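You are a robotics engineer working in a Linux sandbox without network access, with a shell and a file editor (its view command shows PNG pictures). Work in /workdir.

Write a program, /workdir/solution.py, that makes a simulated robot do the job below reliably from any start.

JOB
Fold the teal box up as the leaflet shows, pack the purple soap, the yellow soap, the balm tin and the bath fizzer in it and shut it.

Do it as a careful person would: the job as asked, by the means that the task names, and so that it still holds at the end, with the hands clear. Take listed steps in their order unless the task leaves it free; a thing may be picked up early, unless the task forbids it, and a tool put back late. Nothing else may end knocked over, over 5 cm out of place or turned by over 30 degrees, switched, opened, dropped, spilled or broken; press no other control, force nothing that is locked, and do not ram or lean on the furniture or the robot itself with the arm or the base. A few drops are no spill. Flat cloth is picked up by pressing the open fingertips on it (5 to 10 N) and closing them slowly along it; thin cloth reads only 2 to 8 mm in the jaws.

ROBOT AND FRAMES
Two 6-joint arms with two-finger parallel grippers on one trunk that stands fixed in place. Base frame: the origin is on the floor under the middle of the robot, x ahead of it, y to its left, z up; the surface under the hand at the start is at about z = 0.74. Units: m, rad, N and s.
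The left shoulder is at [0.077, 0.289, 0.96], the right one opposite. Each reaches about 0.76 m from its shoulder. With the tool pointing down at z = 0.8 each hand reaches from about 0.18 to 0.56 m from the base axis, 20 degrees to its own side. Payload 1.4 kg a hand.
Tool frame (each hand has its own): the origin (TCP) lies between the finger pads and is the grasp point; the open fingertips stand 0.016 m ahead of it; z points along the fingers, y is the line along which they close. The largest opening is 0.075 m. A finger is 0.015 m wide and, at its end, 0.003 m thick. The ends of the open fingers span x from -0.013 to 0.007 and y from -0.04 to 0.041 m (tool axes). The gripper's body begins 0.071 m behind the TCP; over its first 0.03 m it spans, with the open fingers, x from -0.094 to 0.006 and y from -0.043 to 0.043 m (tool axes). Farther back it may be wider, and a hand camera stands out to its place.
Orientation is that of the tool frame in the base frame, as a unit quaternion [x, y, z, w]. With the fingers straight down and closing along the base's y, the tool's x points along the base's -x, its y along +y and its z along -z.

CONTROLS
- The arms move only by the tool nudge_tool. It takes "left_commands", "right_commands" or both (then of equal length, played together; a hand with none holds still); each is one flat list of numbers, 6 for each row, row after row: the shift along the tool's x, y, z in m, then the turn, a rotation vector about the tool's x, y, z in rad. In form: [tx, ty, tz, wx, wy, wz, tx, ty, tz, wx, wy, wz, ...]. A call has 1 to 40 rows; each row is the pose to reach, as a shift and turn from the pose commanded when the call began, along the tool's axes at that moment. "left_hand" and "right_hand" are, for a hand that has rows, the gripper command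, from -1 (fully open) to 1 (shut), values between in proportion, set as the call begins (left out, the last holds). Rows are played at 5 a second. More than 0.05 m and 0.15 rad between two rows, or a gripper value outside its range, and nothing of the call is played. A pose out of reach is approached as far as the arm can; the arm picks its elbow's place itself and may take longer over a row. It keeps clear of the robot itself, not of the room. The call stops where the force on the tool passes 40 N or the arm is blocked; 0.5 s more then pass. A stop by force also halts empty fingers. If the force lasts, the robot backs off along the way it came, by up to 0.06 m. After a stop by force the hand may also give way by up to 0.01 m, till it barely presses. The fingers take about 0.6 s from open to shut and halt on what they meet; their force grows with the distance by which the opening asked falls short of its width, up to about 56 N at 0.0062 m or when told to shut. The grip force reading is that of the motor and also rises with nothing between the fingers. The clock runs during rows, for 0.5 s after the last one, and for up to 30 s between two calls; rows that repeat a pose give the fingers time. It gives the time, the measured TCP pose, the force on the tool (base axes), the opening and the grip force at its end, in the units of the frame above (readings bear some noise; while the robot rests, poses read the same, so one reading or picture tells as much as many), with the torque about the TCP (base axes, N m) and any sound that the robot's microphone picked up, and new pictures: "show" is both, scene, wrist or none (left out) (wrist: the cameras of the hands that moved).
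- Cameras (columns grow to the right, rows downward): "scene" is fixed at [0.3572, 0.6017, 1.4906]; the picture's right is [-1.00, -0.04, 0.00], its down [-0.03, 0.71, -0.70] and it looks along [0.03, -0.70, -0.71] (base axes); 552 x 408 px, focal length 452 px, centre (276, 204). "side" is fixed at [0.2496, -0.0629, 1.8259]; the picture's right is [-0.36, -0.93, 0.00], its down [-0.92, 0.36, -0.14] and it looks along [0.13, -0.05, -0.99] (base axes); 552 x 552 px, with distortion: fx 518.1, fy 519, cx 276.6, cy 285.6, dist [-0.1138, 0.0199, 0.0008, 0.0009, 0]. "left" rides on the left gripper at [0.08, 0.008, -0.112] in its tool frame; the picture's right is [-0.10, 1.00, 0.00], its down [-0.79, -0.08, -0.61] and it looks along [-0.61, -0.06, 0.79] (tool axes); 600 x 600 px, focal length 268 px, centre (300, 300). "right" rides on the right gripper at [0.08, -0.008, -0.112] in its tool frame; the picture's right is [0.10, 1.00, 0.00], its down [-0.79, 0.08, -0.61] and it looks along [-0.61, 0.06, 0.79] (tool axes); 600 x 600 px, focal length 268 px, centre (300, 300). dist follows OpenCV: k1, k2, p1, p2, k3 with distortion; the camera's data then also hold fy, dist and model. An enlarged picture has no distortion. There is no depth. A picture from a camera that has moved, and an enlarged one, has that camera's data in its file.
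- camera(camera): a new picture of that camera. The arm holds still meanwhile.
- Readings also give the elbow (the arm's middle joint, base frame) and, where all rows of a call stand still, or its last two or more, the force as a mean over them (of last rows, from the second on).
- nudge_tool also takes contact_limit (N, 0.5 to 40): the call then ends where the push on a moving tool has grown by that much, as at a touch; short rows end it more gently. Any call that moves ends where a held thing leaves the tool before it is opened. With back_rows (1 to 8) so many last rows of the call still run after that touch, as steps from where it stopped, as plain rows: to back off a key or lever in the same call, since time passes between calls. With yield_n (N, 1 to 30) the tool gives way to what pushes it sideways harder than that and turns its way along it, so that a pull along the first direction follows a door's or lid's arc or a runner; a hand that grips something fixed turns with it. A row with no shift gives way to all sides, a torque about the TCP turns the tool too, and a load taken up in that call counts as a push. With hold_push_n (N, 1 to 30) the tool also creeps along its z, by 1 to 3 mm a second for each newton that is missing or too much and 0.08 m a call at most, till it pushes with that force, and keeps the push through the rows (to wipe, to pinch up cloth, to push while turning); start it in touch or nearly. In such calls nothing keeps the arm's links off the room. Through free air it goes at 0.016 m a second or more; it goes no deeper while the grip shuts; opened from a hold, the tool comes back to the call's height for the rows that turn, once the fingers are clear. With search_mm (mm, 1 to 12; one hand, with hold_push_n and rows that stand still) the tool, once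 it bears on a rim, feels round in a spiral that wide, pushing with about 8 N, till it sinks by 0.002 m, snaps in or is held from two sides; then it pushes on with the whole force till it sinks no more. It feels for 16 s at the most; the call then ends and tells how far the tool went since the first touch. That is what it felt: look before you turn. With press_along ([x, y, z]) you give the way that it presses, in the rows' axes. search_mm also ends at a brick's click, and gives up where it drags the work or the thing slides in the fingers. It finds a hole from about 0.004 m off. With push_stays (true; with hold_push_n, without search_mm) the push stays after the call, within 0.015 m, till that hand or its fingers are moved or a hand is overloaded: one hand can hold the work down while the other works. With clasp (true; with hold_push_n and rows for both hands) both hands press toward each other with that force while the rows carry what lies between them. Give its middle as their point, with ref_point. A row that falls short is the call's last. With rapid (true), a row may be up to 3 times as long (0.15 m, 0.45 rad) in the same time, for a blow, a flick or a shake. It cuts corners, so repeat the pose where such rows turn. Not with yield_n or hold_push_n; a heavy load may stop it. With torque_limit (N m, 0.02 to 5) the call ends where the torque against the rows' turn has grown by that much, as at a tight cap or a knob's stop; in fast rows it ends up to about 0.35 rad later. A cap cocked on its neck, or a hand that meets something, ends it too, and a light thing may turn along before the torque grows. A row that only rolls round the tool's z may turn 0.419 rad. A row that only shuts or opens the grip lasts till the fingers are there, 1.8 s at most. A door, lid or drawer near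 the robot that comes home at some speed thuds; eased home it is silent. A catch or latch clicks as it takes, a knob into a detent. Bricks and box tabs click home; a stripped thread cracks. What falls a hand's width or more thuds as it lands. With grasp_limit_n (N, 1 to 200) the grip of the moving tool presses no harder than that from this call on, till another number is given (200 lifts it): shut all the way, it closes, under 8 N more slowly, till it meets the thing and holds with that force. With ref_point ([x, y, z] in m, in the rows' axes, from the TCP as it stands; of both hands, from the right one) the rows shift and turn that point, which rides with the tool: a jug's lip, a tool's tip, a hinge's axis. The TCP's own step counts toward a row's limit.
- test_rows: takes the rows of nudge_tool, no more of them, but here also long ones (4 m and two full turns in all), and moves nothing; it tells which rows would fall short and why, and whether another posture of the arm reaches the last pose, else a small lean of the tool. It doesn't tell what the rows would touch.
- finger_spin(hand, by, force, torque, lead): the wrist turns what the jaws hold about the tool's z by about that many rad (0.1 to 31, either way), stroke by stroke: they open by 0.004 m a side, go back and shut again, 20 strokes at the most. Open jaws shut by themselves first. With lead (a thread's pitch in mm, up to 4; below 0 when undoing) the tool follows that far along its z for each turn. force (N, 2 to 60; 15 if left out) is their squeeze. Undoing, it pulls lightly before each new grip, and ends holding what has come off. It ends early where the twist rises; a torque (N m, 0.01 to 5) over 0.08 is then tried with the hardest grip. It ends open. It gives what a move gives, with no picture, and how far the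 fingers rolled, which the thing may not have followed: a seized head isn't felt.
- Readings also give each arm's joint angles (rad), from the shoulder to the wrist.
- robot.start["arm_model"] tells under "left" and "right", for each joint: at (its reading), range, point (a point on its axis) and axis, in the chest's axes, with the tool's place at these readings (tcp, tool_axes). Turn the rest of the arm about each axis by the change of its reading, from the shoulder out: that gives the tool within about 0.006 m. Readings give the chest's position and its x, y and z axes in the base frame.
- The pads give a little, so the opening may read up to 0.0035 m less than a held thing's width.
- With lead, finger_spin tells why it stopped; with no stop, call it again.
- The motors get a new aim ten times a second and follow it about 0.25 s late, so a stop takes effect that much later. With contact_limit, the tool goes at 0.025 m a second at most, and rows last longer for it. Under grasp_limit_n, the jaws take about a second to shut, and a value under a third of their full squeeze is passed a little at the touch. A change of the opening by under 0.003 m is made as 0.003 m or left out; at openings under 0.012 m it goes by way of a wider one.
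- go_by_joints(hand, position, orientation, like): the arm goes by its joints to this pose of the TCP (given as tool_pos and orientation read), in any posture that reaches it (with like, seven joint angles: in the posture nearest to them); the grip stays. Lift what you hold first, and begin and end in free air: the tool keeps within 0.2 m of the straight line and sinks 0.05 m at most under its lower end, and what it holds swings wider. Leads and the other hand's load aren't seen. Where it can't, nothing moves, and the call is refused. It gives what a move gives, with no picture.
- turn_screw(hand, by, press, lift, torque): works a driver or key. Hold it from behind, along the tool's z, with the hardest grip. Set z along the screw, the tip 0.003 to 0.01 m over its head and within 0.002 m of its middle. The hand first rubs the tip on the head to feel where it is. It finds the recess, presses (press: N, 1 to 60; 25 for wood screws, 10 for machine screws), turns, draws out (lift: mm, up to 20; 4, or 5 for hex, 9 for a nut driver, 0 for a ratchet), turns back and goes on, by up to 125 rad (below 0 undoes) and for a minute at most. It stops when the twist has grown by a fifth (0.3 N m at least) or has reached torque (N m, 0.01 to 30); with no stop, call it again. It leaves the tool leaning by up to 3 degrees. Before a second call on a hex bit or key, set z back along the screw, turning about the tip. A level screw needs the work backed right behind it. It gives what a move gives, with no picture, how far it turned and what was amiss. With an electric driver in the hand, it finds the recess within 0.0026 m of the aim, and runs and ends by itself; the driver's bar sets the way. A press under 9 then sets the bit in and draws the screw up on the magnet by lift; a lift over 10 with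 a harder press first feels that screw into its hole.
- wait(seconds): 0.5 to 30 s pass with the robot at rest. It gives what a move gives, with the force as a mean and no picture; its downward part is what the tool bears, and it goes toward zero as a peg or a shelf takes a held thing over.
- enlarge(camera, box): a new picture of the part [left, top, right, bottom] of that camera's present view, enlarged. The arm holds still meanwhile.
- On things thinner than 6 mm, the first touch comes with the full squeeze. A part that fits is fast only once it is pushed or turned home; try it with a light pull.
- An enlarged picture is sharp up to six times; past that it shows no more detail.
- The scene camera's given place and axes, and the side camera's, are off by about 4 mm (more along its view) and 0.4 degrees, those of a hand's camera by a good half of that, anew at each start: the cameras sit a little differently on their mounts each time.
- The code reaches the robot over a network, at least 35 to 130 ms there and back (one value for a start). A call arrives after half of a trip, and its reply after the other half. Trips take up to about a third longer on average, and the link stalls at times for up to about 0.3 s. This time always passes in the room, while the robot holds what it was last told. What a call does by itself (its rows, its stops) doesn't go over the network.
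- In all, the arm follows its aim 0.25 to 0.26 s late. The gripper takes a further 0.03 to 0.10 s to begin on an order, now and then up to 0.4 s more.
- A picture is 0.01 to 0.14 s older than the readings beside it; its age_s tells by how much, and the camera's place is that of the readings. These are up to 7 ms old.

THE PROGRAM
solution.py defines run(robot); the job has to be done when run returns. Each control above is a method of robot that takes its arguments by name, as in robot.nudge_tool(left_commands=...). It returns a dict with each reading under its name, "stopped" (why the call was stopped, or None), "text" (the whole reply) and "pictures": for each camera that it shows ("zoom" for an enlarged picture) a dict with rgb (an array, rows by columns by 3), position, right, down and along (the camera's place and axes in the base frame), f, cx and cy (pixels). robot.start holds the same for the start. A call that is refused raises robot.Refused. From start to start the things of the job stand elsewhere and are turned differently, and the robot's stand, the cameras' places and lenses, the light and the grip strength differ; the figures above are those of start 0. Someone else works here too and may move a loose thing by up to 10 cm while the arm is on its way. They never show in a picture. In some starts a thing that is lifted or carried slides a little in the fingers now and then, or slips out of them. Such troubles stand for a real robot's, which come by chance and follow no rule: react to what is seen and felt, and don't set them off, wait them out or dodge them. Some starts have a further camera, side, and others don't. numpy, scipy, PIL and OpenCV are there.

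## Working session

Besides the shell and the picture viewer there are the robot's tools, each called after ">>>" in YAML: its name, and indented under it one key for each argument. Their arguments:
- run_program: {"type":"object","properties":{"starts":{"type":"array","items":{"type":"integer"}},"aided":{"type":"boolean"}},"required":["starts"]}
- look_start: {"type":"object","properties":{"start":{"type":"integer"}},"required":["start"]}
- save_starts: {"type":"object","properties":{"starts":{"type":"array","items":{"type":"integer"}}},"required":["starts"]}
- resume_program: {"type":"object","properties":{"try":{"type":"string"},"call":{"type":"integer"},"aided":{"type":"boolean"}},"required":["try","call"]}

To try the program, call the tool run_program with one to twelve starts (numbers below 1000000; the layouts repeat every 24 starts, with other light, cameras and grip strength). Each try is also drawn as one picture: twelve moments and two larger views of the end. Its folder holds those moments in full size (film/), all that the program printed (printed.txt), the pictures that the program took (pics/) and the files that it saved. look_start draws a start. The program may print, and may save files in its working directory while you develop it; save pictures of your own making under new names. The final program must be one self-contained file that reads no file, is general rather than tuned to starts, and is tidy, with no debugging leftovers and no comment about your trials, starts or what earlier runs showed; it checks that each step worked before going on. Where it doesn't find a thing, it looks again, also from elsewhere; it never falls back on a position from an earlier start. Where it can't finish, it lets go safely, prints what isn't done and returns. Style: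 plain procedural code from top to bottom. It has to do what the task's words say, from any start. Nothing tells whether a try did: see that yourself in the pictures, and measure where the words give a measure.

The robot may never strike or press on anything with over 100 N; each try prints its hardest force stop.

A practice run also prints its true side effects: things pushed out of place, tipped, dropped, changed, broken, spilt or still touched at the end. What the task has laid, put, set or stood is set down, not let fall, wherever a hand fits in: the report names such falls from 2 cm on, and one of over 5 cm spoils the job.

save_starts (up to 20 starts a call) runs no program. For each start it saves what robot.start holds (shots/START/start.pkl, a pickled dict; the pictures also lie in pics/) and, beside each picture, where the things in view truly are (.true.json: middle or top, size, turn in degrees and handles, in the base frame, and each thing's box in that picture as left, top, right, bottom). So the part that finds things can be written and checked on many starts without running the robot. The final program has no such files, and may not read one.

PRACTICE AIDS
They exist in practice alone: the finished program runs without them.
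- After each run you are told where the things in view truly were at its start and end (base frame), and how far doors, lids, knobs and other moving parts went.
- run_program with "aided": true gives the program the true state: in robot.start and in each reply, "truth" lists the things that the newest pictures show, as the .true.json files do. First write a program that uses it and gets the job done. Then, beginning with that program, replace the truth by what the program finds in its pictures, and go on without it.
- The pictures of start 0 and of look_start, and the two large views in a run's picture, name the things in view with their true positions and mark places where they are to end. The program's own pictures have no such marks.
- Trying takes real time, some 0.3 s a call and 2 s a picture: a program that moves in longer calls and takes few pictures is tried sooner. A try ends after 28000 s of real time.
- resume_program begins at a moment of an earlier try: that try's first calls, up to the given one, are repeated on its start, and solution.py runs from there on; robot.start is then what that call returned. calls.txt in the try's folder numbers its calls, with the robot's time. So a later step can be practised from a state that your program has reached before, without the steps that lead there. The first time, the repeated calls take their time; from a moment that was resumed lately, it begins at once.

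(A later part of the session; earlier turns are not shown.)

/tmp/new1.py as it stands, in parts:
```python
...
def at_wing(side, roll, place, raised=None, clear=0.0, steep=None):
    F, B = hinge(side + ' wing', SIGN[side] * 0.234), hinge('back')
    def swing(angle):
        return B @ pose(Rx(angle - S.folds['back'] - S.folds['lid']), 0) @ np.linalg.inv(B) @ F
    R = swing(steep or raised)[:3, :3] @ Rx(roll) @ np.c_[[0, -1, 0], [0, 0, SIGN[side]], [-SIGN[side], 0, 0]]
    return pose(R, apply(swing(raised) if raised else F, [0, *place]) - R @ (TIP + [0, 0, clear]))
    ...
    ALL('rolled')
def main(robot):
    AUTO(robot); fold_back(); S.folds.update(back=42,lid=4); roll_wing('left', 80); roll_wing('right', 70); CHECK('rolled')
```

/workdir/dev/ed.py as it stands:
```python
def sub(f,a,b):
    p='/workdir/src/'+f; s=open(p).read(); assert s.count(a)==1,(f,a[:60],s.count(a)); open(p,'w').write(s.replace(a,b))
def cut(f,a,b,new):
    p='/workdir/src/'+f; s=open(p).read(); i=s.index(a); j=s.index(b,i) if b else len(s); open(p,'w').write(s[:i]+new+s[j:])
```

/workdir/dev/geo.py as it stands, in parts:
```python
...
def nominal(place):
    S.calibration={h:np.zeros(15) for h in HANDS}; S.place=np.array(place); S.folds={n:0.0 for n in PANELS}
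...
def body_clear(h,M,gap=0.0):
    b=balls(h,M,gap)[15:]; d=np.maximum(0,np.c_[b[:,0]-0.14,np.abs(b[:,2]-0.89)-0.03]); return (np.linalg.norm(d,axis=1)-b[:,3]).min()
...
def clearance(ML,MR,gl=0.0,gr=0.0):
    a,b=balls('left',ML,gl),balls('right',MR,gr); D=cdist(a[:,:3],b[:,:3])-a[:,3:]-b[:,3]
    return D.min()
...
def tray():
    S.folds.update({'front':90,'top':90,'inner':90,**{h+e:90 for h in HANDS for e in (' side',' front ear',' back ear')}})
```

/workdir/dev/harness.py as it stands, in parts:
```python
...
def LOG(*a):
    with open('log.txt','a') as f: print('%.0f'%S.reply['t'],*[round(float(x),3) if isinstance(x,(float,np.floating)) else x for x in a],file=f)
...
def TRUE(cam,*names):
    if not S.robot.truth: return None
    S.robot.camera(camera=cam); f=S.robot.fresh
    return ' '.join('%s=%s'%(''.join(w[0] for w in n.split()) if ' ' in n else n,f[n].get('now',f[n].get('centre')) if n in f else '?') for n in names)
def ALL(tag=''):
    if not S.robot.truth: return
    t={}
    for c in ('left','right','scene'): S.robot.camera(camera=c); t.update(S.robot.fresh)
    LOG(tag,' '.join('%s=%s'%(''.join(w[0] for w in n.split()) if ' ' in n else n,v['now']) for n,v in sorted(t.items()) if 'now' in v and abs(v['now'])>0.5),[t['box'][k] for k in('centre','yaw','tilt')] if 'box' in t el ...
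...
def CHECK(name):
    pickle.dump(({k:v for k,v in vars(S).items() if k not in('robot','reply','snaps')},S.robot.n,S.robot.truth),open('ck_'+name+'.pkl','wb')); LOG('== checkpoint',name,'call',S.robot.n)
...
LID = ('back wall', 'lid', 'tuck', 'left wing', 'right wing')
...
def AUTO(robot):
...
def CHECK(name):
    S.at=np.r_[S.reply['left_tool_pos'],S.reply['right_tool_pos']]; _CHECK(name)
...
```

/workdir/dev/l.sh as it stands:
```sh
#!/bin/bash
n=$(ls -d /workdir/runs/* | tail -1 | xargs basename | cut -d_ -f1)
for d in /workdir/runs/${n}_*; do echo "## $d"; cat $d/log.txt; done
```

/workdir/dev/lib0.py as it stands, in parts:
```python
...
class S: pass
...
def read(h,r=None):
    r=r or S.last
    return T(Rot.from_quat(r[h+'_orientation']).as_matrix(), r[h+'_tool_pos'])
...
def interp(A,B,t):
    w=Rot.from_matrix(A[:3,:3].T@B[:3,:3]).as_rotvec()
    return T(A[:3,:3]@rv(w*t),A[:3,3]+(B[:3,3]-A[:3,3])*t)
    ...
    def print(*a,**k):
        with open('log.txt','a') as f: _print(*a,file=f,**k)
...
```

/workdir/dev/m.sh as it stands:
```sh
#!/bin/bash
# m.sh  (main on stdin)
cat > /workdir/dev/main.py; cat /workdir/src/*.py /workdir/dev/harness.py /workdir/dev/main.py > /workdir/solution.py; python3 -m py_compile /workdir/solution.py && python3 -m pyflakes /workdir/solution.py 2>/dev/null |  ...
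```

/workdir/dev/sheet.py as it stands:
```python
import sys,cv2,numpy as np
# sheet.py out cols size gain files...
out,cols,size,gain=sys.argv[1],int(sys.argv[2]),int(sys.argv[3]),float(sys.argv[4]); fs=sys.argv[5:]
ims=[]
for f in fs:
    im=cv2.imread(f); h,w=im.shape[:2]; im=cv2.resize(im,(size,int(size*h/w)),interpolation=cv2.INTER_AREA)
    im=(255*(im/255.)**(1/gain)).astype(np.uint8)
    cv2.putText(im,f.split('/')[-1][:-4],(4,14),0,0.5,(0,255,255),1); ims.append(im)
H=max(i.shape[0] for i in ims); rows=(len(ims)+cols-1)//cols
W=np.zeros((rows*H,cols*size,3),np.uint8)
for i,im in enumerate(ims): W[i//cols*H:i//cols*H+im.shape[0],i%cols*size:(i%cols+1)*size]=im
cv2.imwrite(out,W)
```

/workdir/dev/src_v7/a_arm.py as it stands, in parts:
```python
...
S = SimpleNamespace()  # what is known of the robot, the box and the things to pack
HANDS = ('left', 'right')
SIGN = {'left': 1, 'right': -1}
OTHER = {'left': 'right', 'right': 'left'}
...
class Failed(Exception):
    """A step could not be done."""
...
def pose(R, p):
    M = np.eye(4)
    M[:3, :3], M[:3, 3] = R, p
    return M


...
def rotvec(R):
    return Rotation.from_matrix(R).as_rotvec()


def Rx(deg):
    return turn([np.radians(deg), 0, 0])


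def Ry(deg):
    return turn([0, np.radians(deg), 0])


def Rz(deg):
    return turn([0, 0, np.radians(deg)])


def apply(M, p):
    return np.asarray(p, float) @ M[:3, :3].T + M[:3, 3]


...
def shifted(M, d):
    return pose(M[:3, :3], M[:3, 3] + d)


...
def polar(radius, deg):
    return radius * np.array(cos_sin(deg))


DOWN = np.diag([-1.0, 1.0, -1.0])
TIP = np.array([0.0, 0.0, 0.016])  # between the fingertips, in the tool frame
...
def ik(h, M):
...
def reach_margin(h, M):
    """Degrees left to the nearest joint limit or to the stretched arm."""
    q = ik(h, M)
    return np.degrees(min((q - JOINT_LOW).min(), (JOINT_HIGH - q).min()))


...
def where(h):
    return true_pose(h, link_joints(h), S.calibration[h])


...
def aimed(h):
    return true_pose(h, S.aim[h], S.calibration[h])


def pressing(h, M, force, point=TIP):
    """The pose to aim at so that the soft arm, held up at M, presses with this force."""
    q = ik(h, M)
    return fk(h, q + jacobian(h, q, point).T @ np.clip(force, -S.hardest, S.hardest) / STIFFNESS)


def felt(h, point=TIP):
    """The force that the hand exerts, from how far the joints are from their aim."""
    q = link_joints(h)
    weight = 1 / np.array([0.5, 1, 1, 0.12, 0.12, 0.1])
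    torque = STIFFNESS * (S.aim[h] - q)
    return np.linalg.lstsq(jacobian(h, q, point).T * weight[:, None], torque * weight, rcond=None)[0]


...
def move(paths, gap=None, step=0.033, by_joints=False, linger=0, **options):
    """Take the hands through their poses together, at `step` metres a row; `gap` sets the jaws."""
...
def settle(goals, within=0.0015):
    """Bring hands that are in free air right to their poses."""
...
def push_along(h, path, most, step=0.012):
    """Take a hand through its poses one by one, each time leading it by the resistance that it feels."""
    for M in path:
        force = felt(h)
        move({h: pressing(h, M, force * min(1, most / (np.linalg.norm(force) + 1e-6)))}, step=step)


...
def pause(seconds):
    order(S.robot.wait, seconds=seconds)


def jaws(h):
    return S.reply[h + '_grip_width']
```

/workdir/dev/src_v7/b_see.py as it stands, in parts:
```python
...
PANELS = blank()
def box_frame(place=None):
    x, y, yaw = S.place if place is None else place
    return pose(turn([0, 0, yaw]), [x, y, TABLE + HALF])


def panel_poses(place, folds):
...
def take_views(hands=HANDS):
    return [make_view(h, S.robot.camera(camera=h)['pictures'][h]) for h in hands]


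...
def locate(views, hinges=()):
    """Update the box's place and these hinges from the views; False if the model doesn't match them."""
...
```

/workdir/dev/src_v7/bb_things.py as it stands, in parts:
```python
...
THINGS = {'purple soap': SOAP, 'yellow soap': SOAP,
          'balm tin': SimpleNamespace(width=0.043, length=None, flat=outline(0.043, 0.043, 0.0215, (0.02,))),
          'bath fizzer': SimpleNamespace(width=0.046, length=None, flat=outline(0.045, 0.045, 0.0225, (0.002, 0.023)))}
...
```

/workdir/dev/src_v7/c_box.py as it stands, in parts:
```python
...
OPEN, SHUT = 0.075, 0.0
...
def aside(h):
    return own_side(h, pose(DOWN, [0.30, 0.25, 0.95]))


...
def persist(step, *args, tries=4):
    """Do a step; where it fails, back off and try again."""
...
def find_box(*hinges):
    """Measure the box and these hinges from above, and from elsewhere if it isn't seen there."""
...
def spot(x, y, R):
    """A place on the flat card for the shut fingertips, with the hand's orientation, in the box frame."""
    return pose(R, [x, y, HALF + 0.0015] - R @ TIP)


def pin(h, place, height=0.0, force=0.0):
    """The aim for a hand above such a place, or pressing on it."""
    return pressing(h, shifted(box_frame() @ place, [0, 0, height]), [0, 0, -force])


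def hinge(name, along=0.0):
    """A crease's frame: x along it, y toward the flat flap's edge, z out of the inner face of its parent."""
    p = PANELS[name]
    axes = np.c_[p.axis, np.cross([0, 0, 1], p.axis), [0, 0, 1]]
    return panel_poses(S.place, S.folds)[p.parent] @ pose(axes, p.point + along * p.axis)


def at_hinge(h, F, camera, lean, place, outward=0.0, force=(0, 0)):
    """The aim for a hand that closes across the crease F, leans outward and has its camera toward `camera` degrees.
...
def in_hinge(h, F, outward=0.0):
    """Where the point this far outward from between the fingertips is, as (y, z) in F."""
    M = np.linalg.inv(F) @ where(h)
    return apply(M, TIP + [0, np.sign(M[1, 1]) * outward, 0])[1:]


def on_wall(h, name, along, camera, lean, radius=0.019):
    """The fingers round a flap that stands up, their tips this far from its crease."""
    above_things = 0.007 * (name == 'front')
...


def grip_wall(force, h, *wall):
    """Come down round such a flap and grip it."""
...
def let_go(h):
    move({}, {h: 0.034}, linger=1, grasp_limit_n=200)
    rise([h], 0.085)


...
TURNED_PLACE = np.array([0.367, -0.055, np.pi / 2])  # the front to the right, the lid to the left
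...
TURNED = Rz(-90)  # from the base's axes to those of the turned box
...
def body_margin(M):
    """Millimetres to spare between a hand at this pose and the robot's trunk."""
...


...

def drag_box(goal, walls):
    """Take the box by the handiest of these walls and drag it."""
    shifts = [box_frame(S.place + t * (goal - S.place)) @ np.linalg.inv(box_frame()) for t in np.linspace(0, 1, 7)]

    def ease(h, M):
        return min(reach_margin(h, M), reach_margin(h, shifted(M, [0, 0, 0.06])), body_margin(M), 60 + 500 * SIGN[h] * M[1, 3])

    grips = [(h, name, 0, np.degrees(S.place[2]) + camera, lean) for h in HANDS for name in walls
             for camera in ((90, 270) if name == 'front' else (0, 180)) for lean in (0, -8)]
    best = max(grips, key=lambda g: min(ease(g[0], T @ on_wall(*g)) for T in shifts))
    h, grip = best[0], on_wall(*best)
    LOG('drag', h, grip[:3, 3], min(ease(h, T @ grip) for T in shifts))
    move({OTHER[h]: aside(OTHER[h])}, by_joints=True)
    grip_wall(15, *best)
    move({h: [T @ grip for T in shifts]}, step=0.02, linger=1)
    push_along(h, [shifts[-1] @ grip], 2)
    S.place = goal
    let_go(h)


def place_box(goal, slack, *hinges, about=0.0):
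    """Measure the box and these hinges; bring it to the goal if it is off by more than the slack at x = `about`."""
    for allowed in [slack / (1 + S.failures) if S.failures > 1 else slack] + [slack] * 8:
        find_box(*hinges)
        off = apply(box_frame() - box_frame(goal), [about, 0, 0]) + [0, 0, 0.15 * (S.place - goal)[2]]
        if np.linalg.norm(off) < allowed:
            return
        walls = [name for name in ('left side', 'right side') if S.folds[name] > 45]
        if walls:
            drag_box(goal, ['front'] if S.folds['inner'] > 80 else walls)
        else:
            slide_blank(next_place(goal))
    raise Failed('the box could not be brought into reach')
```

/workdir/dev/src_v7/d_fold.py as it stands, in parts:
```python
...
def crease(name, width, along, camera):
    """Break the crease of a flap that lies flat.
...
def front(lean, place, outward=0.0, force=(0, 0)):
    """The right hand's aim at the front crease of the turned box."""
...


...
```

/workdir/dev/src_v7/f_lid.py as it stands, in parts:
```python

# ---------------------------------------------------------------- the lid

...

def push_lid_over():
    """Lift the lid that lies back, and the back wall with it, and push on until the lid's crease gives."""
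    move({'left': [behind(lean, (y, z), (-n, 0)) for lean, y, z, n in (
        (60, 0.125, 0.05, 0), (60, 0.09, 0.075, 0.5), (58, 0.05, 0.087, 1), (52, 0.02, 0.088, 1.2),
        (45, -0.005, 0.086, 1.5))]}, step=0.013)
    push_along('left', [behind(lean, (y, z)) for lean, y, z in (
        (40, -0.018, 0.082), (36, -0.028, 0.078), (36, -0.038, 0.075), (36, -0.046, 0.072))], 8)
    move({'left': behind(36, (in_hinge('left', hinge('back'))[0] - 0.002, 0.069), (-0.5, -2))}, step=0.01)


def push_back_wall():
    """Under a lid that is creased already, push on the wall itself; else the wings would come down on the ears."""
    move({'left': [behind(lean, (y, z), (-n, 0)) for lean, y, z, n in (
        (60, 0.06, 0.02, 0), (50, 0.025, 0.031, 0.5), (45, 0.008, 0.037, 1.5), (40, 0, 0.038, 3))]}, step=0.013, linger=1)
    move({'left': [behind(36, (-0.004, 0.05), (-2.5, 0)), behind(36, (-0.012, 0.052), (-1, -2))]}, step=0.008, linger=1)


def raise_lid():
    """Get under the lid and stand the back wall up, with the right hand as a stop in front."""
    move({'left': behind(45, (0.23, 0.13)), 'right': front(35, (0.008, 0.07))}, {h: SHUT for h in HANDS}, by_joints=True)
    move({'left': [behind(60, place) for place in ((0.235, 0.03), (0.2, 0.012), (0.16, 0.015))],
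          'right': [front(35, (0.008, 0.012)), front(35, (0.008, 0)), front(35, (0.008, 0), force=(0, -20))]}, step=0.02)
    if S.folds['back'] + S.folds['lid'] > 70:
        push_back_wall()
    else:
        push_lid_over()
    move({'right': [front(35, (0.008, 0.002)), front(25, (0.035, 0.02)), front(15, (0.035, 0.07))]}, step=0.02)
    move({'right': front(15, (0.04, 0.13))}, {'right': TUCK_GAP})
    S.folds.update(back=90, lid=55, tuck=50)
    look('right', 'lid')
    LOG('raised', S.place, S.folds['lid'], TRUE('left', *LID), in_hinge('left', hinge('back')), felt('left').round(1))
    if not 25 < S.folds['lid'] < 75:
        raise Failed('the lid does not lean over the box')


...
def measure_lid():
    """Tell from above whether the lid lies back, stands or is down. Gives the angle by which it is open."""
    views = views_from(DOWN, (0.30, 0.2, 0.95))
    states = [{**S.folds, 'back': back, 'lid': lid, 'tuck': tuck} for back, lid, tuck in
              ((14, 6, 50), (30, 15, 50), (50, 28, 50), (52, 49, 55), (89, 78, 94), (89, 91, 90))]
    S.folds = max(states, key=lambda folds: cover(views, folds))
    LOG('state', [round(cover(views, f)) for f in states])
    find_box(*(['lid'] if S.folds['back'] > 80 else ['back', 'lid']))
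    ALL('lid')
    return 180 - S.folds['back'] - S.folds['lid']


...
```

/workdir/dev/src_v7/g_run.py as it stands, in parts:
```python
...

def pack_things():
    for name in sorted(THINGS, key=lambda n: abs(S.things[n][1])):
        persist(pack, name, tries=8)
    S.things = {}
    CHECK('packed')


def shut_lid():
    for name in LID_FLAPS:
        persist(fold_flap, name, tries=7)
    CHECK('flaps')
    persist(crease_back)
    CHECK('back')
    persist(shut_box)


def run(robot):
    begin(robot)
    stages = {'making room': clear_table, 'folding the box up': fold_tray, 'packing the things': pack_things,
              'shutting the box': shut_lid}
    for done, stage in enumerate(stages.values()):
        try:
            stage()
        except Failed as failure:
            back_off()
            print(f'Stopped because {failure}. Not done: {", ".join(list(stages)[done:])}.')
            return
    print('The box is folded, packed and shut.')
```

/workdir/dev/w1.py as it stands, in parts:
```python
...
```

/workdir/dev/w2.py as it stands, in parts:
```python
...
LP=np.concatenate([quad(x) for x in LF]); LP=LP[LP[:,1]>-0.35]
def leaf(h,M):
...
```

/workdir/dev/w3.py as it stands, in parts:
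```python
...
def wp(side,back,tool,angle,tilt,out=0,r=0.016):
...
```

```bash
cd /workdir; dev/l.sh | cut -c1-200 | tail -n +3; d=$(ls -d runs/* | tail -1); python3 dev/sheet.py /tmp/s.png 3 420 1.2 $d/snap*.png
```

```text
621 lifted 0.002 bw=46.7 lid=11.6 tuck=0.6 lw=? rw=? [-0.3  2.5  7.3]
631 gripped 0.009
639 up 0.036 bw=? lid=14.8 tuck=16.0 lw=0.1 rw=0.1 [ 0.  -0.4 -0.3]
639 up fw=89.5 iw=92.6 lfe=89.5 ls=89.2 lid=14.8 rs=88.9 tuck=16.0 wt=88.0 [[0.369, -0.066, 0.741], 2.0, 0]
643 back bw=41.7 fw=89.5 iw=92.6 lbe=85.0 lfe=89.5 ls=89.2 lid=4.6 rs=88.9 tuck=15.9 wt=88.0 [[0.369, -0.066, 0.741], 2.0, 0]
643 0.009 32.5
648 True [ 0.394  -0.017   1.8908] 42.929
648 placed bw=41.3 fw=90.5 iw=92.6 lbe=84.9 lfe=90.0 ls=89.2 rbe=85.3 rs=89.0 tuck=15.9 wt=88.0 [[0.39, -0.02, 0.741], 18.0, 0]
648 == checkpoint back call 444
659 grip 0.002 bw=? lid=11.6 lw=20.0 rw=? box=[0.39, -0.019, 0.741] [-0.3 -0.   0.4]
661 50 0.002 bw=? lid=10.6 lw=49.2 rw=? box=[0.39, -0.019, 0.741] [ 0.1 -0.1  0. ]
664 80 0.002 bw=? lid=10.0 lw=79.7 rw=? box=[0.39, -0.019, 0.741] [ 0.3 -0.1  0.6]
666 110 0.002 bw=? lid=9.7 lw=109.3 rw=? box=[0.39, -0.019, 0.741] [ 0.3 -0.   0.9]
668 130 0.002 bw=? lid=9.0 lw=129.0 rw=? box=[0.39, -0.019, 0.741] [ 0.4 -0.   1.2]
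670 150 0.003 bw=? lid=8.2 lw=140.2 rw=? box=[0.389, -0.021, 0.742] [ 0.5 -0.1  2.8]
677 rolled fw=90.4 iw=92.6 lbe=84.6 lfe=89.8 ls=89.2 lw=75.4 lid=4.0 rs=89.0 tuck=-2.8 wt=88.0 [[0.39, -0.019, 0.741], 18.0, 0]
685 grip 0.002 bw=? lid=7.2 lw=? rw=18.5 box=[0.39, -0.019, 0.741] [ 0.2 -0.2 -0.1]
687 50 0.002 bw=? lid=10.2 lw=? rw=48.1 box=[0.39, -0.019, 0.741] [ 0.3  0.  -0.1]
690 80 0.002 bw=? lid=10.3 lw=? rw=78.2 box=[0.39, -0.019, 0.741] [ 0.5  0.2 -0.2]
692 110 0.002 bw=? lid=9.8 lw=? rw=108.2 box=[0.39, -0.018, 0.741] [ 0.3  0.3 -0.2]
694 130 0.002 bw=? lid=9.6 lw=? rw=128.5 box=[0.391, -0.018, 0.741] [ 0.5  0.  -0.4]
696 150 0.002 bw=? lid=9.5 lw=? rw=147.4 box=[0.391, -0.017, 0.741] [0.3 0.2 0. ]
702 rolled fw=90.4 iw=92.6 lfe=89.8 ls=89.2 lid=4.2 rfe=89.8 rs=89.0 rw=76.5 tuck=-2.8 wt=88.0 [[0.391, -0.017, 0.741], 17.0, 0]
702 == checkpoint rolled call 492
```

View /tmp/s.png

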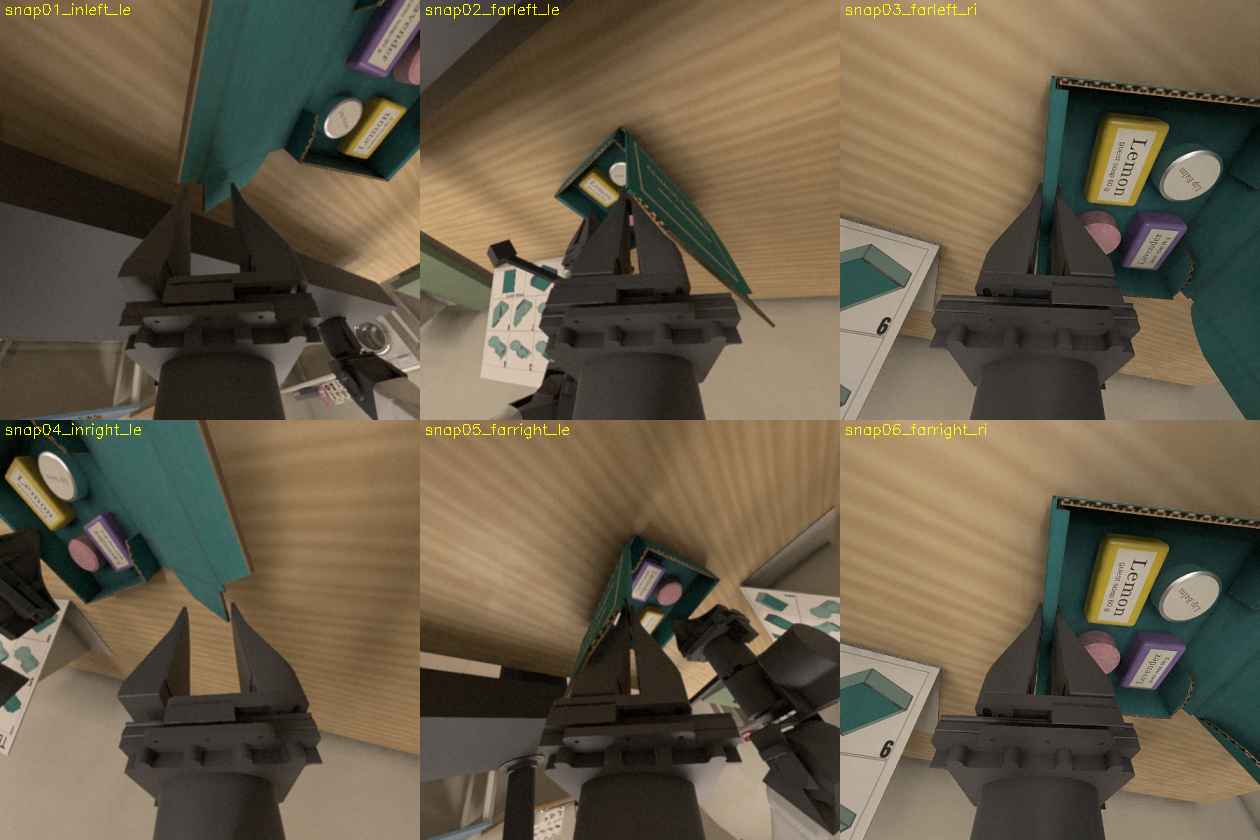

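```bash
cd /workdir && python3 - <<'EOF'
s=open('/tmp/new1.py').read()
s=s[:s.index('def main')]
open('/tmp/new1.py','w').write(s)
EOF
cat > /tmp/new2.py <<'EOF'
def pinch_wing(side, up):
    d=-0.015
    def rear(roll, gap): return np.array([d, 0]) + polar(gap/2, roll + 90) * [-1, 1]
    def P(roll, gap, raised=None, clear=0): return at_wing(side, roll, np.array([d, 0]) + polar(gap/2, roll + 90), raised, clear, up)
    return P
def main(robot):
    AUTO(robot)
    side,up,r='right',70,0.02
    move({'left': at_wing(side, 80, polar(r,80), None, 0.0, up)}, {'left': 0.02}, step=0.02)
    move({}, {'left': SHUT}, linger=3, grasp_limit_n=200)
    move({'left': [at_wing(side, 80, polar(r,80), up)]+[at_wing(side, b, polar(r, b), up) for b in (100,120,135,150)]}, step=0.02)
    LOG(TRUE('right', *W), felt('left').round(1))
    pause(25)
    move({'left': [at_wing(side, b, polar(r, b), up) for b in (130, 110, 90)] + [at_wing(side, 90, polar(r, 90), up - 12, 0, up)]}, step=0.025)
    move({}, {'left': 0.016}, linger=2)
    move({'left': at_wing(side, 90, polar(r, 90), up - 12, 0.05, up)})
    ALL('rolled'); pause(30); ALL('later')
EOF
cat /tmp/new1.py /tmp/new2.py | dev/m.sh
```

```text
(no output)
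```

>>> resume_program:
  try: "169_start146"
  call: 492
  aided: true

```text
start 146: the program ran to its end; ended at 774 s after 15 calls; force stops 0; side effects: gift box front is still touched; gift box inner is still touched; picture: runs/170_start146/film.png
truly, at the start (base frame, m): teal box middle [0.337, 0.037, 0.741], turned -92.0 degrees; purple soap middle [0.291, 0.367, 0.751], turned -171.0 degrees; teal box inside top [0.339, 0.037, 0.743], turned -92.0 degrees; yellow soap middle [0.244, -0.247, 0.751], turned -47.0 degrees; balm tin middle [0.493, 0.247, 0.75], turned -131.0 degrees; bath fizzer middle [0.365, -0.213, 0.752], turned -140.0 degrees; teal box left side middle [0.34, 0.15, 0.741], turned to 0.0 degrees (shut 90.0, open 0.0); teal box left front ear middle [0.24, 0.153, 0.741], turned to -0.0 degrees (shut 90.0, open 0.0); teal box left back ear middle [0.438, 0.147, 0.741], turned to 0.0 degrees (shut 90.0, open 0.0); teal box right front ear middle [0.234, -0.073, 0.741], turned to -0.0 degrees (shut 90.0, open 0.0); teal box right side middle [0.334, -0.076, 0.741], turned to 0.0 degrees (shut 90.0, open 0.0); teal box front wall middle [0.239, 0.04, 0.741], turned to -0.0 degrees (shut 90.0, open 0.0); teal box back wall middle [0.435, 0.034, 0.741], turned to -0.0 degrees (shut 90.0, open 0.0); teal box wall top middle [0.214, 0.041, 0.741], turned to -0.0 degrees (shut 90.0, open 0.0); teal box left lid wing middle [0.534, 0.135, 0.741], turned to 0.0 degrees (shut 90.0, open 0.0); teal box inner wall middle [0.19, 0.041, 0.741], turned to 0.0 degrees (shut 90.0, open 0.0)
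truly, at the end (base frame, m): teal box middle [0.39, -0.016, 0.741], turned 17.0 degrees; purple soap middle [0.417, 0.03, 0.754], turned -164.0 degrees; teal box inside top [0.39, -0.014, 0.743], turned 17.0 degrees; yellow soap middle [0.356, -0.047, 0.754], turned 17.0 degrees; balm tin middle [0.343, 0.004, 0.753], turned -106.0 degrees; bath fizzer middle [0.429, -0.027, 0.755], turned -136.0 degrees; teal box wall top middle [0.412, -0.085, 0.785], turned to 88.0 degrees (shut 90.0, open 0.0); teal box inner wall middle [0.411, -0.082, 0.764], turned to 92.6 degrees (shut 90.0, open 0.0); teal box front wall middle [0.413, -0.089, 0.763], turned to 90.2 degrees (shut 90.0, open 0.0); teal box left front ear middle [0.35, -0.105, 0.763], turned to 89.7 degrees (shut 90.0, open 0.0); teal box right front ear middle [0.474, -0.067, 0.763], turned to 89.7 degrees (shut 90.0, open 0.0); teal box left side middle [0.303, -0.043, 0.763], turned to 89.1 degrees (shut 90.0, open 0.0); teal box right lid wing middle [0.429, 0.16, 0.829], turned to 85.4 degrees (shut 90.0, open 0.0); teal box lid flap middle [0.321, 0.208, 0.87], turned to -2.8 degrees (shut 90.0, open 0.0); teal box right side middle [0.478, 0.012, 0.763], turned to 89.0 degrees (shut 90.0, open 0.0); teal box left back ear middle [0.304, 0.037, 0.763], turned to 84.6 degrees (shut 90.0, open 0.0)
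truly, parts that move: teal box left side turns from 90 (shut) to 0 (open) degrees: 0 at the start, 0 to 89.2 on the way, 89.1 at the end; teal box left front ear turns from 90 (shut) to 0 (open) degrees: -0 at the start, -0 to 90 on the way, 89.7 at the end; teal box left back ear turns from 90 (shut) to 0 (open) degrees: 0 at the start, 0 to 88 on the way, 84.6 at the end; teal box right front ear turns from 90 (shut) to 0 (open) degrees: -0 at the start, -0 to 89.7 on the way, 89.7 at the end; teal box right side turns from 90 (shut) to 0 (open) degrees: 0 at the start, 0 to 89.2 on the way, 89 at the end; teal box front wall turns from 90 (shut) to 0 (open) degrees: -0 at the start, -0 to 90.6 on the way, 90.2 at the end; teal box back wall turns from 90 (shut) to 0 (open) degrees: -0 at the start, -0 to 89.9 on the way, 40 at the end; teal box wall top turns from 90 (shut) to 0 (open) degrees: -0 at the start, -0 to 91.1 on the way, 88 at the end
```

```bash
cd /workdir; dev/l.sh | cut -c1-200 | tail -n +3
```

```text
711 bw=? lid=2.6 lw=? rw=144.5 box=[0.395, -0.014, 0.742] [-2.  -1.2  1.4]
743 rolled fw=90.2 iw=92.6 lfe=89.7 ls=89.1 rfe=89.7 rs=89.0 rw=85.4 tuck=-2.8 wt=88.0 [[0.391, -0.016, 0.741], 17.0, 0]
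774 later fw=90.2 iw=92.6 lbe=84.6 lfe=89.7 ls=89.1 rfe=89.7 rs=89.0 rw=85.4 tuck=-2.8 wt=88.0 [[0.39, -0.016, 0.741], 17.0, 0]
```

```bash
cd /workdir && cat > dev/w4.py <<'EOF'
exec(open('/workdir/dev/w3.py').read().split('res={}')[0])
for side in HANDS:
  for tilt,first in ((0,20),(10,20),(10,30)):
    res={}
    for dx,dy,yaw in product((-0.01,0.005,0.02,0.035,0.05),(0.02,0.04,0.06,0.08),(10,15,20,25,30)):
        nominal(TURNED_PLACE+[dx,dy,np.radians(yaw)]); tray(); MR=on_wall('right','front',0.03,180+yaw,-2)
        P=panel_poses(S.place,S.folds); lb=1000*cdist(apply(P['base'],PANELS['base'].rim),LP).min(); lr=leaf('right',MR)
        for tool in ((76,84) if side=='left' else (60,68)):
            Ms=[wp(side,44,tool,first,tilt,0.04,0.028),wp(side,44,tool,first,tilt,0,0.028)]+[wp(side,tool,tool,a,tilt,0,0.028) for a in (first,70,115,160)]+[wp(side,tool-12,tool,90,tilt,0.04,0.028)]
            r=min(reach_margin('left',M) for M in Ms); b=min(1000*body_clear('left',M) for M in Ms); c=1000*min(clearance(M,MR) for M in Ms)
            res[dx,dy,yaw,tool]=tuple(round(v) for v in (min(r,b/1.5,c/2,lb/2,lr/2),r,b,c,lb,lr,reach_margin('right',MR)))
    print(side,tilt,first)
    for k in sorted(res,key=res.get,reverse=True)[:4]: print('  ',k,res[k])
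    print('  *',[res[0.035,0.04,20,t] for t in ((76,84) if side=='left' else (60,68))])
EOF
python3 dev/w4.py
```

```text
left 0 20
   (0.05, 0.04, 15, 76) (16, 16, 25, 48, 31, 60, 36)
   (0.05, 0.04, 20, 76) (13, 28, 20, 48, 37, 52, 35)
   (0.05, 0.06, 20, 76) (13, 24, 20, 48, 56, 54, 33)
   (0.05, 0.08, 20, 76) (13, 20, 20, 48, 75, 62, 30)
  * [(9, 31, 14, 47, 42, 65, 37), (-2, 20, 17, -4, 42, 65, 37)]
left 10 20
   (0.05, 0.06, 10, 76) (8, 11, 17, 15, 44, 66, 35)
   (0.05, 0.04, 10, 76) (7, 15, 17, 14, 24, 68, 37)
   (0.05, 0.08, 10, 76) (7, 7, 17, 17, 64, 69, 33)
   (0.05, 0.06, 15, 76) (4, 20, 7, 13, 50, 59, 34)
  * [(0, 20, 0, 12, 42, 65, 37), (-17, 7, 0, -35, 42, 65, 37)]
left 10 30
   (0.02, 0.08, 10, 76) (8, 21, 12, 16, 71, 96, 37)
   (0.035, 0.08, 10, 76) (8, 20, 16, 16, 66, 82, 35)
   (0.05, 0.06, 10, 76) (8, 19, 27, 15, 44, 66, 35)
   (0.05, 0.08, 10, 76) (8, 18, 27, 17, 64, 69, 33)
  * [(6, 20, 10, 12, 42, 65, 37), (-17, 7, 10, -35, 42, 65, 37)]
right 0 20
   (-0.01, 0.02, 30, 68) (26, 26, 109, 80, 60, 95, 44)
   (0.005, 0.02, 30, 68) (24, 24, 123, 80, 51, 81, 42)
   (-0.01, 0.02, 30, 60) (23, 23, 90, 115, 60, 95, 44)
   (0.02, 0.02, 30, 68) (22, 22, 137, 80, 44, 67, 40)
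  * [(0, 0, 160, 116, 42, 65, 37), (4, 4, 175, 82, 42, 65, 37)]
right 10 20
   (-0.01, 0.02, 30, 60) (30, 30, 81, 95, 60, 95, 44)
   (-0.01, 0.04, 30, 68) (28, 28, 99, 63, 76, 95, 42)
   (-0.01, 0.02, 30, 68) (28, 28, 99, 62, 60, 95, 44)
   (0.005, 0.04, 30, 68) (27, 27, 113, 62, 69, 81, 40)
  * [(7, 7, 148, 96, 42, 65, 37), (10, 10, 162, 64, 42, 65, 37)]
right 10 30
   (-0.01, 0.02, 30, 60) (30, 30, 81, 95, 60, 95, 44)
   (-0.01, 0.04, 30, 68) (28, 28, 99, 63, 76, 95, 42)
   (-0.01, 0.02, 30, 68) (28, 28, 99, 62, 60, 95, 44)
   (0.005, 0.04, 30, 68) (27, 27, 113, 62, 69, 81, 40)
  * [(7, 7, 148, 96, 42, 65, 37), (10, 10, 162, 64, 42, 65, 37)]
```

```bash
cd /workdir && cat > /tmp/q.py <<'EOF'
__name__='x'
exec(open('/workdir/dev/w2.py').read())
for pl in ([0,0,0],[0,0.03,0.52],[0,0.02,0.26]):
  nominal(TURNED_PLACE+pl); tray(); MR=on_wall('right','front',0.03,180,-2)
  for back,th in ((45,0),(45,60),(45,114),(35,114),(25,114),(25,125),(60,114)):
    S.folds['back']=back; M=at_hinge('left',hinge('tuck'),180,90-th,polar(0.012,th)); print(pl,back,th,np.degrees(ik('left',M)).round(),round(reach_margin('left',M)),round(clearance(M,MR),3),round(body_clear('left',M),3),round(leaf('left',M)))
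EOF
python3 /tmp/q.py
```

```text
[0, 0, 0] 45 0 [  1.  24. 108.  47.  45.   2.] 40 0.234 0.135 321
[0, 0, 0] 45 60 [ 29.  33.  81.  73. 103.  30.] 14 0.122 0.153 197
[0, 0, 0] 45 114 [ 43.  88.  14. 139. 133.  69.] -52 -0.037 0.118 111
[0, 0, 0] 35 114 [ 40.  68.  49. 110. 131.  58.] -22 0.0 0.124 111
[0, 0, 0] 25 114 [ 36.  57.  69.  88. 128.  48.] -1 0.039 0.124 124
[0, 0, 0] 25 125 [ 38.  68.  56. 103. 133.  58.] -15 -0.004 0.124 108
[0, 0, 0] 60 114 [ 47.  93.  14. 155. 133.  84.] -68 -0.055 0.088 118
[0, 0.03, 0.52] 45 0 [  1. -22. 156.  19.  53.  40.] 18 0.243 0.039 390
[0, 0.03, 0.52] 45 60 [ 32.  16. 107.  71.  97.  62.] 16 0.09 0.099 275
[0, 0.03, 0.52] 45 114 [ 40.  68.  56. 124. 109.  83.] -37 -0.035 0.099 140
[0, 0.03, 0.52] 35 114 [ 38.  56.  75. 105. 109.  78.] -18 -0.003 0.083 169
[0, 0.03, 0.52] 25 114 [ 36.  47.  91.  88. 108.  74.] -1 0.03 0.068 194
[0, 0.03, 0.52] 25 125 [ 38.  58.  81.  99. 109.  78.] -12 0.012 0.076 173
[0, 0.03, 0.52] 60 114 [ 42.  93.  14. 157. 108.  88.] -70 -0.052 0.108 99
[0, 0.02, 0.26] 45 0 [ -2.   3. 134.  30.  46.  17.] 40 0.243 0.068 364
[0, 0.02, 0.26] 45 60 [ 29.  23.  96.  71. 101.  45.] 16 0.113 0.12 243
[0, 0.02, 0.26] 45 114 [ 41.  75.  42. 129. 122.  76.] -42 -0.039 0.108 125
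[0, 0.02, 0.26] 35 114 [ 38.  61.  65. 107. 121.  69.] -20 0.003 0.1 143
[0, 0.02, 0.26] 25 114 [ 35.  51.  82.  88. 119.  61.] -1 0.042 0.092 165
[0, 0.02, 0.26] 25 125 [ 37.  62.  71. 101. 122.  69.] -14 0.002 0.096 145
[0, 0.02, 0.26] 60 114 [ 44.  93.  14. 156. 121.  86.] -69 -0.055 0.096 107
```

```bash
cd /workdir && python3 - <<'EOF'
exec(open('dev/ed.py').read())
cut('c_box.py','def drag_box(goal, walls):','def place_box(','''def shifts_to(goal):
    """The motions that take the box ever farther along the way to the goal."""
    return [box_frame(S.place + t * (goal - S.place)) @ np.linalg.inv(box_frame()) for t in np.linspace(0, 1, 7)]


def tow_box(goal, force, h, *wall):
    """Grip a wall with this force and bring the box to the goal."""
    path = [T @ on_wall(h, *wall) for T in shifts_to(goal)]
    move({OTHER[h]: aside(OTHER[h])}, by_joints=True)
    grip_wall(force, h, *wall)
    move({h: path}, step=0.02, linger=1)
    push_along(h, path[-1:], 2)
    S.place = goal


def drag_box(goal, walls):
    """Take the box by the handiest of these walls and drag it."""
    def ease(h, M):
        return min(reach_margin(h, M), reach_margin(h, shifted(M, [0, 0, 0.06])), body_margin(M), 60 + 500 * SIGN[h] * M[1, 3])

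    grips = [(h, name, 0, np.degrees(S.place[2]) + camera, lean) for h in HANDS for name in walls
             for camera in ((90, 270) if name == 'front' else (0, 180)) for lean in (0, -8)]
    best = max(grips, key=lambda g: min(ease(g[0], T @ on_wall(*g)) for T in shifts_to(goal)))
    LOG('drag', best)
    tow_box(goal, 15, *best)
    let_go(best[0])


''')
cut('f_lid.py','# ---------------------------------------------------------------- the lid','def push_back_wall():','''# ---------------------------------------------------------------- the back wall

def behind(lean, place, force=(0, 0)):
    """The left hand's aim at the back crease of the turned box."""
    return at_hinge('left', hinge('back'), 180, lean, place, 0, force)


def lift_edge():
    """Bend the lid's far edge off the table, just enough for a finger to get under it."""
    place_box(TURNED_PLACE + [0.008, 0, 0], 0.016, 'tuck', about=0.2)
    if S.folds['tuck'] < 10:
        crease('tuck', 0.035, 0, 180)
        find_box('tuck')
    if S.folds['tuck'] < 7:
        raise Failed('the edge of the lid does not come up')


def crease_back():
    """Lift the lid by its far edge to break the back wall's crease. A pull keeps the lid's own crease straight."""
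    place_box(TURNED_PLACE, 0.025, 'tuck', 'back')
    if S.folds['back'] > 12:
        return
    if S.failures and S.folds['back'] < 3:
        lift_edge()
    hold, gap = spot(0.066, 0.012, TURNED @ Rx(10) @ Rz(-12) @ DOWN), 0.02

    def under(y, z, force=(0, 0)):
        return at_hinge('left', hinge('back'), 180, 55, (y, z), gap / 2 + 0.003, force)

    def swung(angle, pull=0):
        return behind(np.interp(angle, [5, 55], [55, 28]), polar(0.197, angle), polar(pull, angle + 14))

    move({'left': under(0.235, 0.08), 'right': pin('right', hold, 0.06)}, {'left': gap, 'right': SHUT}, by_joints=True)
    move({'left': [under(0.235, 0.012), under(0.234, 0), under(0.232, 0, (0, -1.5))],
          'right': [pin('right', hold, 0.012), pin('right', hold), pin('right', hold, 0, 24)]}, step=0.015)
    move({'left': [under(0.215, 0, (-1.5, -1)), under(0.202, 0.008, (-1.5, 0.5))]}, step=0.01, linger=1)
    LOG('under', in_hinge('left', hinge('back'), gap / 2 + 0.003), felt('left').round(1))
    move({'left': swung(5)}, {'left': SHUT}, linger=4, grasp_limit_n=28)
    LOG('gripped', jaws('left'))
    if jaws('left') < 0.001:
        raise Failed('the edge of the lid is not between the fingers')
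    move({'left': [swung(angle, pull) for angle, pull in ((10, 3), (18, 8), (30, 10), (42, 10), (55, 7))]}, step=0.012)
    LOG('lifted', jaws('left'), TRUE('right', *LID), felt('left').round(1))
    pause(2.5)
    move({'left': [swung(45, 2), swung(30), swung(20)]}, step=0.02)
    move({'right': [pin('right', hold), pin('right', hold, 0.07)]}, step=0.015)
    withdraw(0.034)
    S.folds.update(back=20, lid=0, tuck=15)
    find_box('back')
    ALL('back')
    if S.folds['back'] < 12:
        raise Failed('the back wall could not be creased')


def withdraw(gap):
    """Open the left hand this far and draw it back off the card."""
    move({}, {'left': gap}, linger=2, grasp_limit_n=200)
    move({'left': aimed('left') @ pose(np.eye(3), [0, 0, -0.05])})


def get_under_lid():
    """Put the left hand under the lid that leans back, and the right hand down as a stop in front of the box."""
    move({'left': behind(45, (0.24, 0.15)), 'right': front(35, (0.008, 0.07))}, {h: SHUT for h in HANDS}, by_joints=True)
    move({'left': [behind(60, place) for place in ((0.24, 0.03), (0.2, 0.012), (0.16, 0.015))],
          'right': [front(35, (0.008, 0.012)), front(35, (0.008, 0)), front(35, (0.008, 0), force=(0, -20))]}, step=0.02)


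def push_lid_up():
    move({'left': [behind(lean, (y, z), (-n, 0)) for lean, y, z, n in (
        (60, 0.125, 0.05, 0), (60, 0.09, 0.075, 0.5), (58, 0.05, 0.087, 1), (52, 0.02, 0.088, 1.2),
        (45, -0.005, 0.086, 1.5))]}, step=0.013)


def leave_front():
    move({'right': [front(35, (0.008, 0.002)), front(25, (0.035, 0.02)), front(15, (0.035, 0.07))]}, step=0.02)


def fold_back():
    """Stand the back wall up with the lid on it. It springs back about half way."""
    place_box(TURNED_PLACE, 0.03, 'back')
    get_under_lid()
    push_lid_up()
    pause(3)
    LOG('up', TRUE('left', *LID, 'box'), in_hinge('left', hinge('back')), felt('left').round(1))
    move({'left': [behind(55, place) for place in ((0.05, 0.08), (0.11, 0.06), (0.22, 0.1), (0.22, 0.2))]}, step=0.025)
    leave_front()
    S.folds.update(back=44, lid=0)
    find_box('back')
    ALL('stood')
    if S.folds['back'] < 33:
        raise Failed('the back wall does not stay up')


# ---------------------------------------------------------------- the lid's wings and its tuck

# For each wing: where the box has to lie and how far up the lid has to be for the left wrist to roll all the way.
WING_WORK = {'left': (TURNED_PLACE + [0.048, 0.04, 0.28], 75), 'right': (TURNED_PLACE + [0, 0.03, 0.52], 65)}


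def hold_box(goal, flap):
    """With the right hand, bring the box to the goal by its front wall and hold it down there."""
    wall = ('right', 'front', 0.03, 180, -2)
    find_box('back', flap)
    tow_box(goal, 30, *wall)
    move({'right': pressing('right', on_wall(*wall), [0, 0, -6])})
    if not locate(take_views(), ['back']):
        raise Failed('the box was lost from sight')
    LOG('held', S.place, S.folds['back'])
    ALL('held')


def with_lid_at(angle):
    """The motion that swings the lid about the back crease, from where it rests to this angle."""
    return hinge('back') @ pose(Rx(angle - S.folds['back']), 0) @ np.linalg.inv(hinge('back'))


def fold_wing(side):
    """Grip a wing at its upper corner, lift the lid by it and roll it nearly flat on the lid, so that it stays square."""
    name, (place, up) = side + ' wing', WING_WORK[side]
    hold_box(place, name)
    F, rest, start = hinge(name, SIGN[side] * 0.234), S.folds['back'], max(0, S.folds[name])
    along_crease = np.c_[[0, -1, 0], [0, 0, SIGN[side]], [-SIGN[side], 0, 0]]

    def on_wing(angle, lid=up, clear=0.0):
        R = (with_lid_at(up) @ F)[:3, :3] @ Rx(max(angle, 22)) @ along_crease
        return pose(R, apply(with_lid_at(lid) @ F, [0, *polar(0.027, angle)]) - R @ (TIP + [0, 0, clear]))

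    move({'left': on_wing(start, rest, 0.05)}, {'left': 0.034}, by_joints=True)
    move({'left': on_wing(start, rest)}, step=0.02)
    if start > 40:  # it would slide out of the open fingers
        move({}, {'left': SHUT}, linger=4, grasp_limit_n=8)
    start = max(start, 22)
    move({'left': [on_wing(start, lid) for lid in np.linspace(rest, up, 4)[1:]]}, step=0.02)
    settle({'left': on_wing(start)})
    move({}, {'left': SHUT}, linger=3, grasp_limit_n=200)
    LOG('gripped', jaws('left'), TRUE('right', *LID))
    move({'left': [on_wing(angle) for angle in np.linspace(start, 160, 12)]}, step=0.03)
    pause(20)
    held = jaws('left') > 0.001
    LOG('rolled', jaws('left'), TRUE('right', *LID), felt('left').round(1), np.degrees(rotvec(aimed('left')[:3, :3].T @ where('left')[:3, :3])).round(1))
    move({'left': [on_wing(angle) for angle in (145, 128, 110, 92)] + [on_wing(92, up - 14)]}, step=0.03)
    withdraw(0.018)
    let_go('right')
    S.folds[name] = 90
    find_box('back', name)
    ALL('wing')
    if not held or S.folds[name] < 78:
        raise Failed(f'the {name} does not stay in')


def fold_tuck():
    """Grip the tuck and fold it only so far that it keeps some spring, which later holds the lid shut."""
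    hold_box(TURNED_PLACE, 'tuck')
    F, rest, start = hinge('tuck'), S.folds['back'], S.folds['tuck']

    def on_tuck(angle, lid=rest, radius=0.013):
        M = at_hinge('left', with_lid_at(lid) @ F, 180, 90 - angle, polar(radius, angle))
        return M @ pose(Ry(-22), TIP - Ry(-22) @ TIP)

    move({'left': on_tuck(start, radius=0.06)}, {'left': 0.04}, by_joints=True)
    move({'left': on_tuck(start)}, step=0.02)
    move({}, {'left': SHUT}, linger=3, grasp_limit_n=200)
    move({'left': [on_tuck(*angles) for angles in np.linspace((start, rest), (104, 30), 7)]}, step=0.03)
    pause(3)
    held = jaws('left') > 0.001
    LOG('bent', jaws('left'), TRUE('right', *LID), felt('left').round(1))
    move({'left': [on_tuck(*angles) for angles in np.linspace((104, 30), (52, rest - 3), 4)]}, step=0.03)
    withdraw(0.034)
    let_go('right')
    S.folds['tuck'] = 52
    find_box('back', 'tuck')
    ALL('tuck')
    if not held or S.folds['tuck'] < 35:
        raise Failed('the tuck does not stay in')


# ---------------------------------------------------------------- shutting the lid

TUCK_GAP = 0.034  # the right hand's opening while it works on the lid


def push_lid_over():
    """Lift the lid that leans back, and the back wall with it, and push on until the lid's crease gives."""
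    push_lid_up()
    push_along('left', [behind(lean, (y, z)) for lean, y, z in (
        (40, -0.018, 0.082), (36, -0.028, 0.078), (36, -0.038, 0.075), (36, -0.046, 0.072))], 8)
    move({'left': behind(36, (in_hinge('left', hinge('back'))[0] - 0.002, 0.069), (-0.5, -2))}, step=0.01)


''')
cut('f_lid.py','def raise_lid():',"    if S.folds['back'] + S.folds['lid'] > 70:",'''def raise_lid():
    """Stand the back wall up again and lean the lid over the box."""
    get_under_lid()
''')
sub('f_lid.py',"""        push_lid_over()
    move({'right': [front(35, (0.008, 0.002)), front(25, (0.035, 0.02)), front(15, (0.035, 0.07))]}, step=0.02)
""","""        push_lid_over()
    leave_front()
""")
sub('f_lid.py',"((14, 6, 50), (30, 15, 50), (50, 28, 50)","((28, 0, 50), (42, 2, 50), (50, 28, 50)")
cut('g_run.py','def pack_things():','def run(robot):','''def pack_things():
    for name in THINGS:
        persist(pack, name, tries=8)
    S.things = {}
    CHECK('packed')


def shut_lid():
    for step in (lift_edge, crease_back, fold_back):
        persist(step, tries=6)
    CHECK('back')
    for side in HANDS:
        persist(fold_wing, side)
    CHECK('wings')
    persist(fold_tuck)
    CHECK('flaps')
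    persist(shut_box)


''')
EOF
cat > /tmp/q.py <<'EOF'
__name__='x'
exec(open('/workdir/dev/w2.py').read())
nominal(TURNED_PLACE); tray(); MR=on_wall('right','front',0.03,180,-2)
for t in (-22,22):
  for back,th,r in ((45,0,0.06),(45,52,0.063),(30,104,0.013)):
    S.folds['back']=back; M=at_hinge('left',hinge('tuck'),180,90-th,polar(r,th))@pose(Ry(t),TIP-Ry(t)@TIP); print(t,back,th,M[:3,2].round(2),round(reach_margin('left',M)),round(clearance(M,MR),3),round(body_clear('left',M),3))
EOF
python3 /tmp/q.py; dev/m.sh <<'EOF'
def main(robot):
    AUTO(robot); shut_lid(); ALL('end'); LOG('DONE')
EOF
```

```text
-22 45 0 [ 0.37 -0.66 -0.66] 44 0.262 0.098
-22 45 52 [ 0.37  0.11 -0.92] 33 0.156 0.128
-22 30 104 [ 0.37  0.64 -0.67] 27 0.034 0.08
22 45 0 [-0.37 -0.66 -0.66] -6 0.256 0.207
22 45 52 [-0.37  0.11 -0.92] -20 0.156 0.222
22 30 104 [-0.37  0.64 -0.67] -29 0.075 0.184
```

```bash
cd /workdir && sed -i 's/Ry(-22)/Ry(-15)/g' src/f_lid.py && dev/m.sh <<'EOF'
def main(robot):
    AUTO(robot); shut_lid(); ALL('end'); LOG('DONE')
EOF
```

```text
(no output)
```

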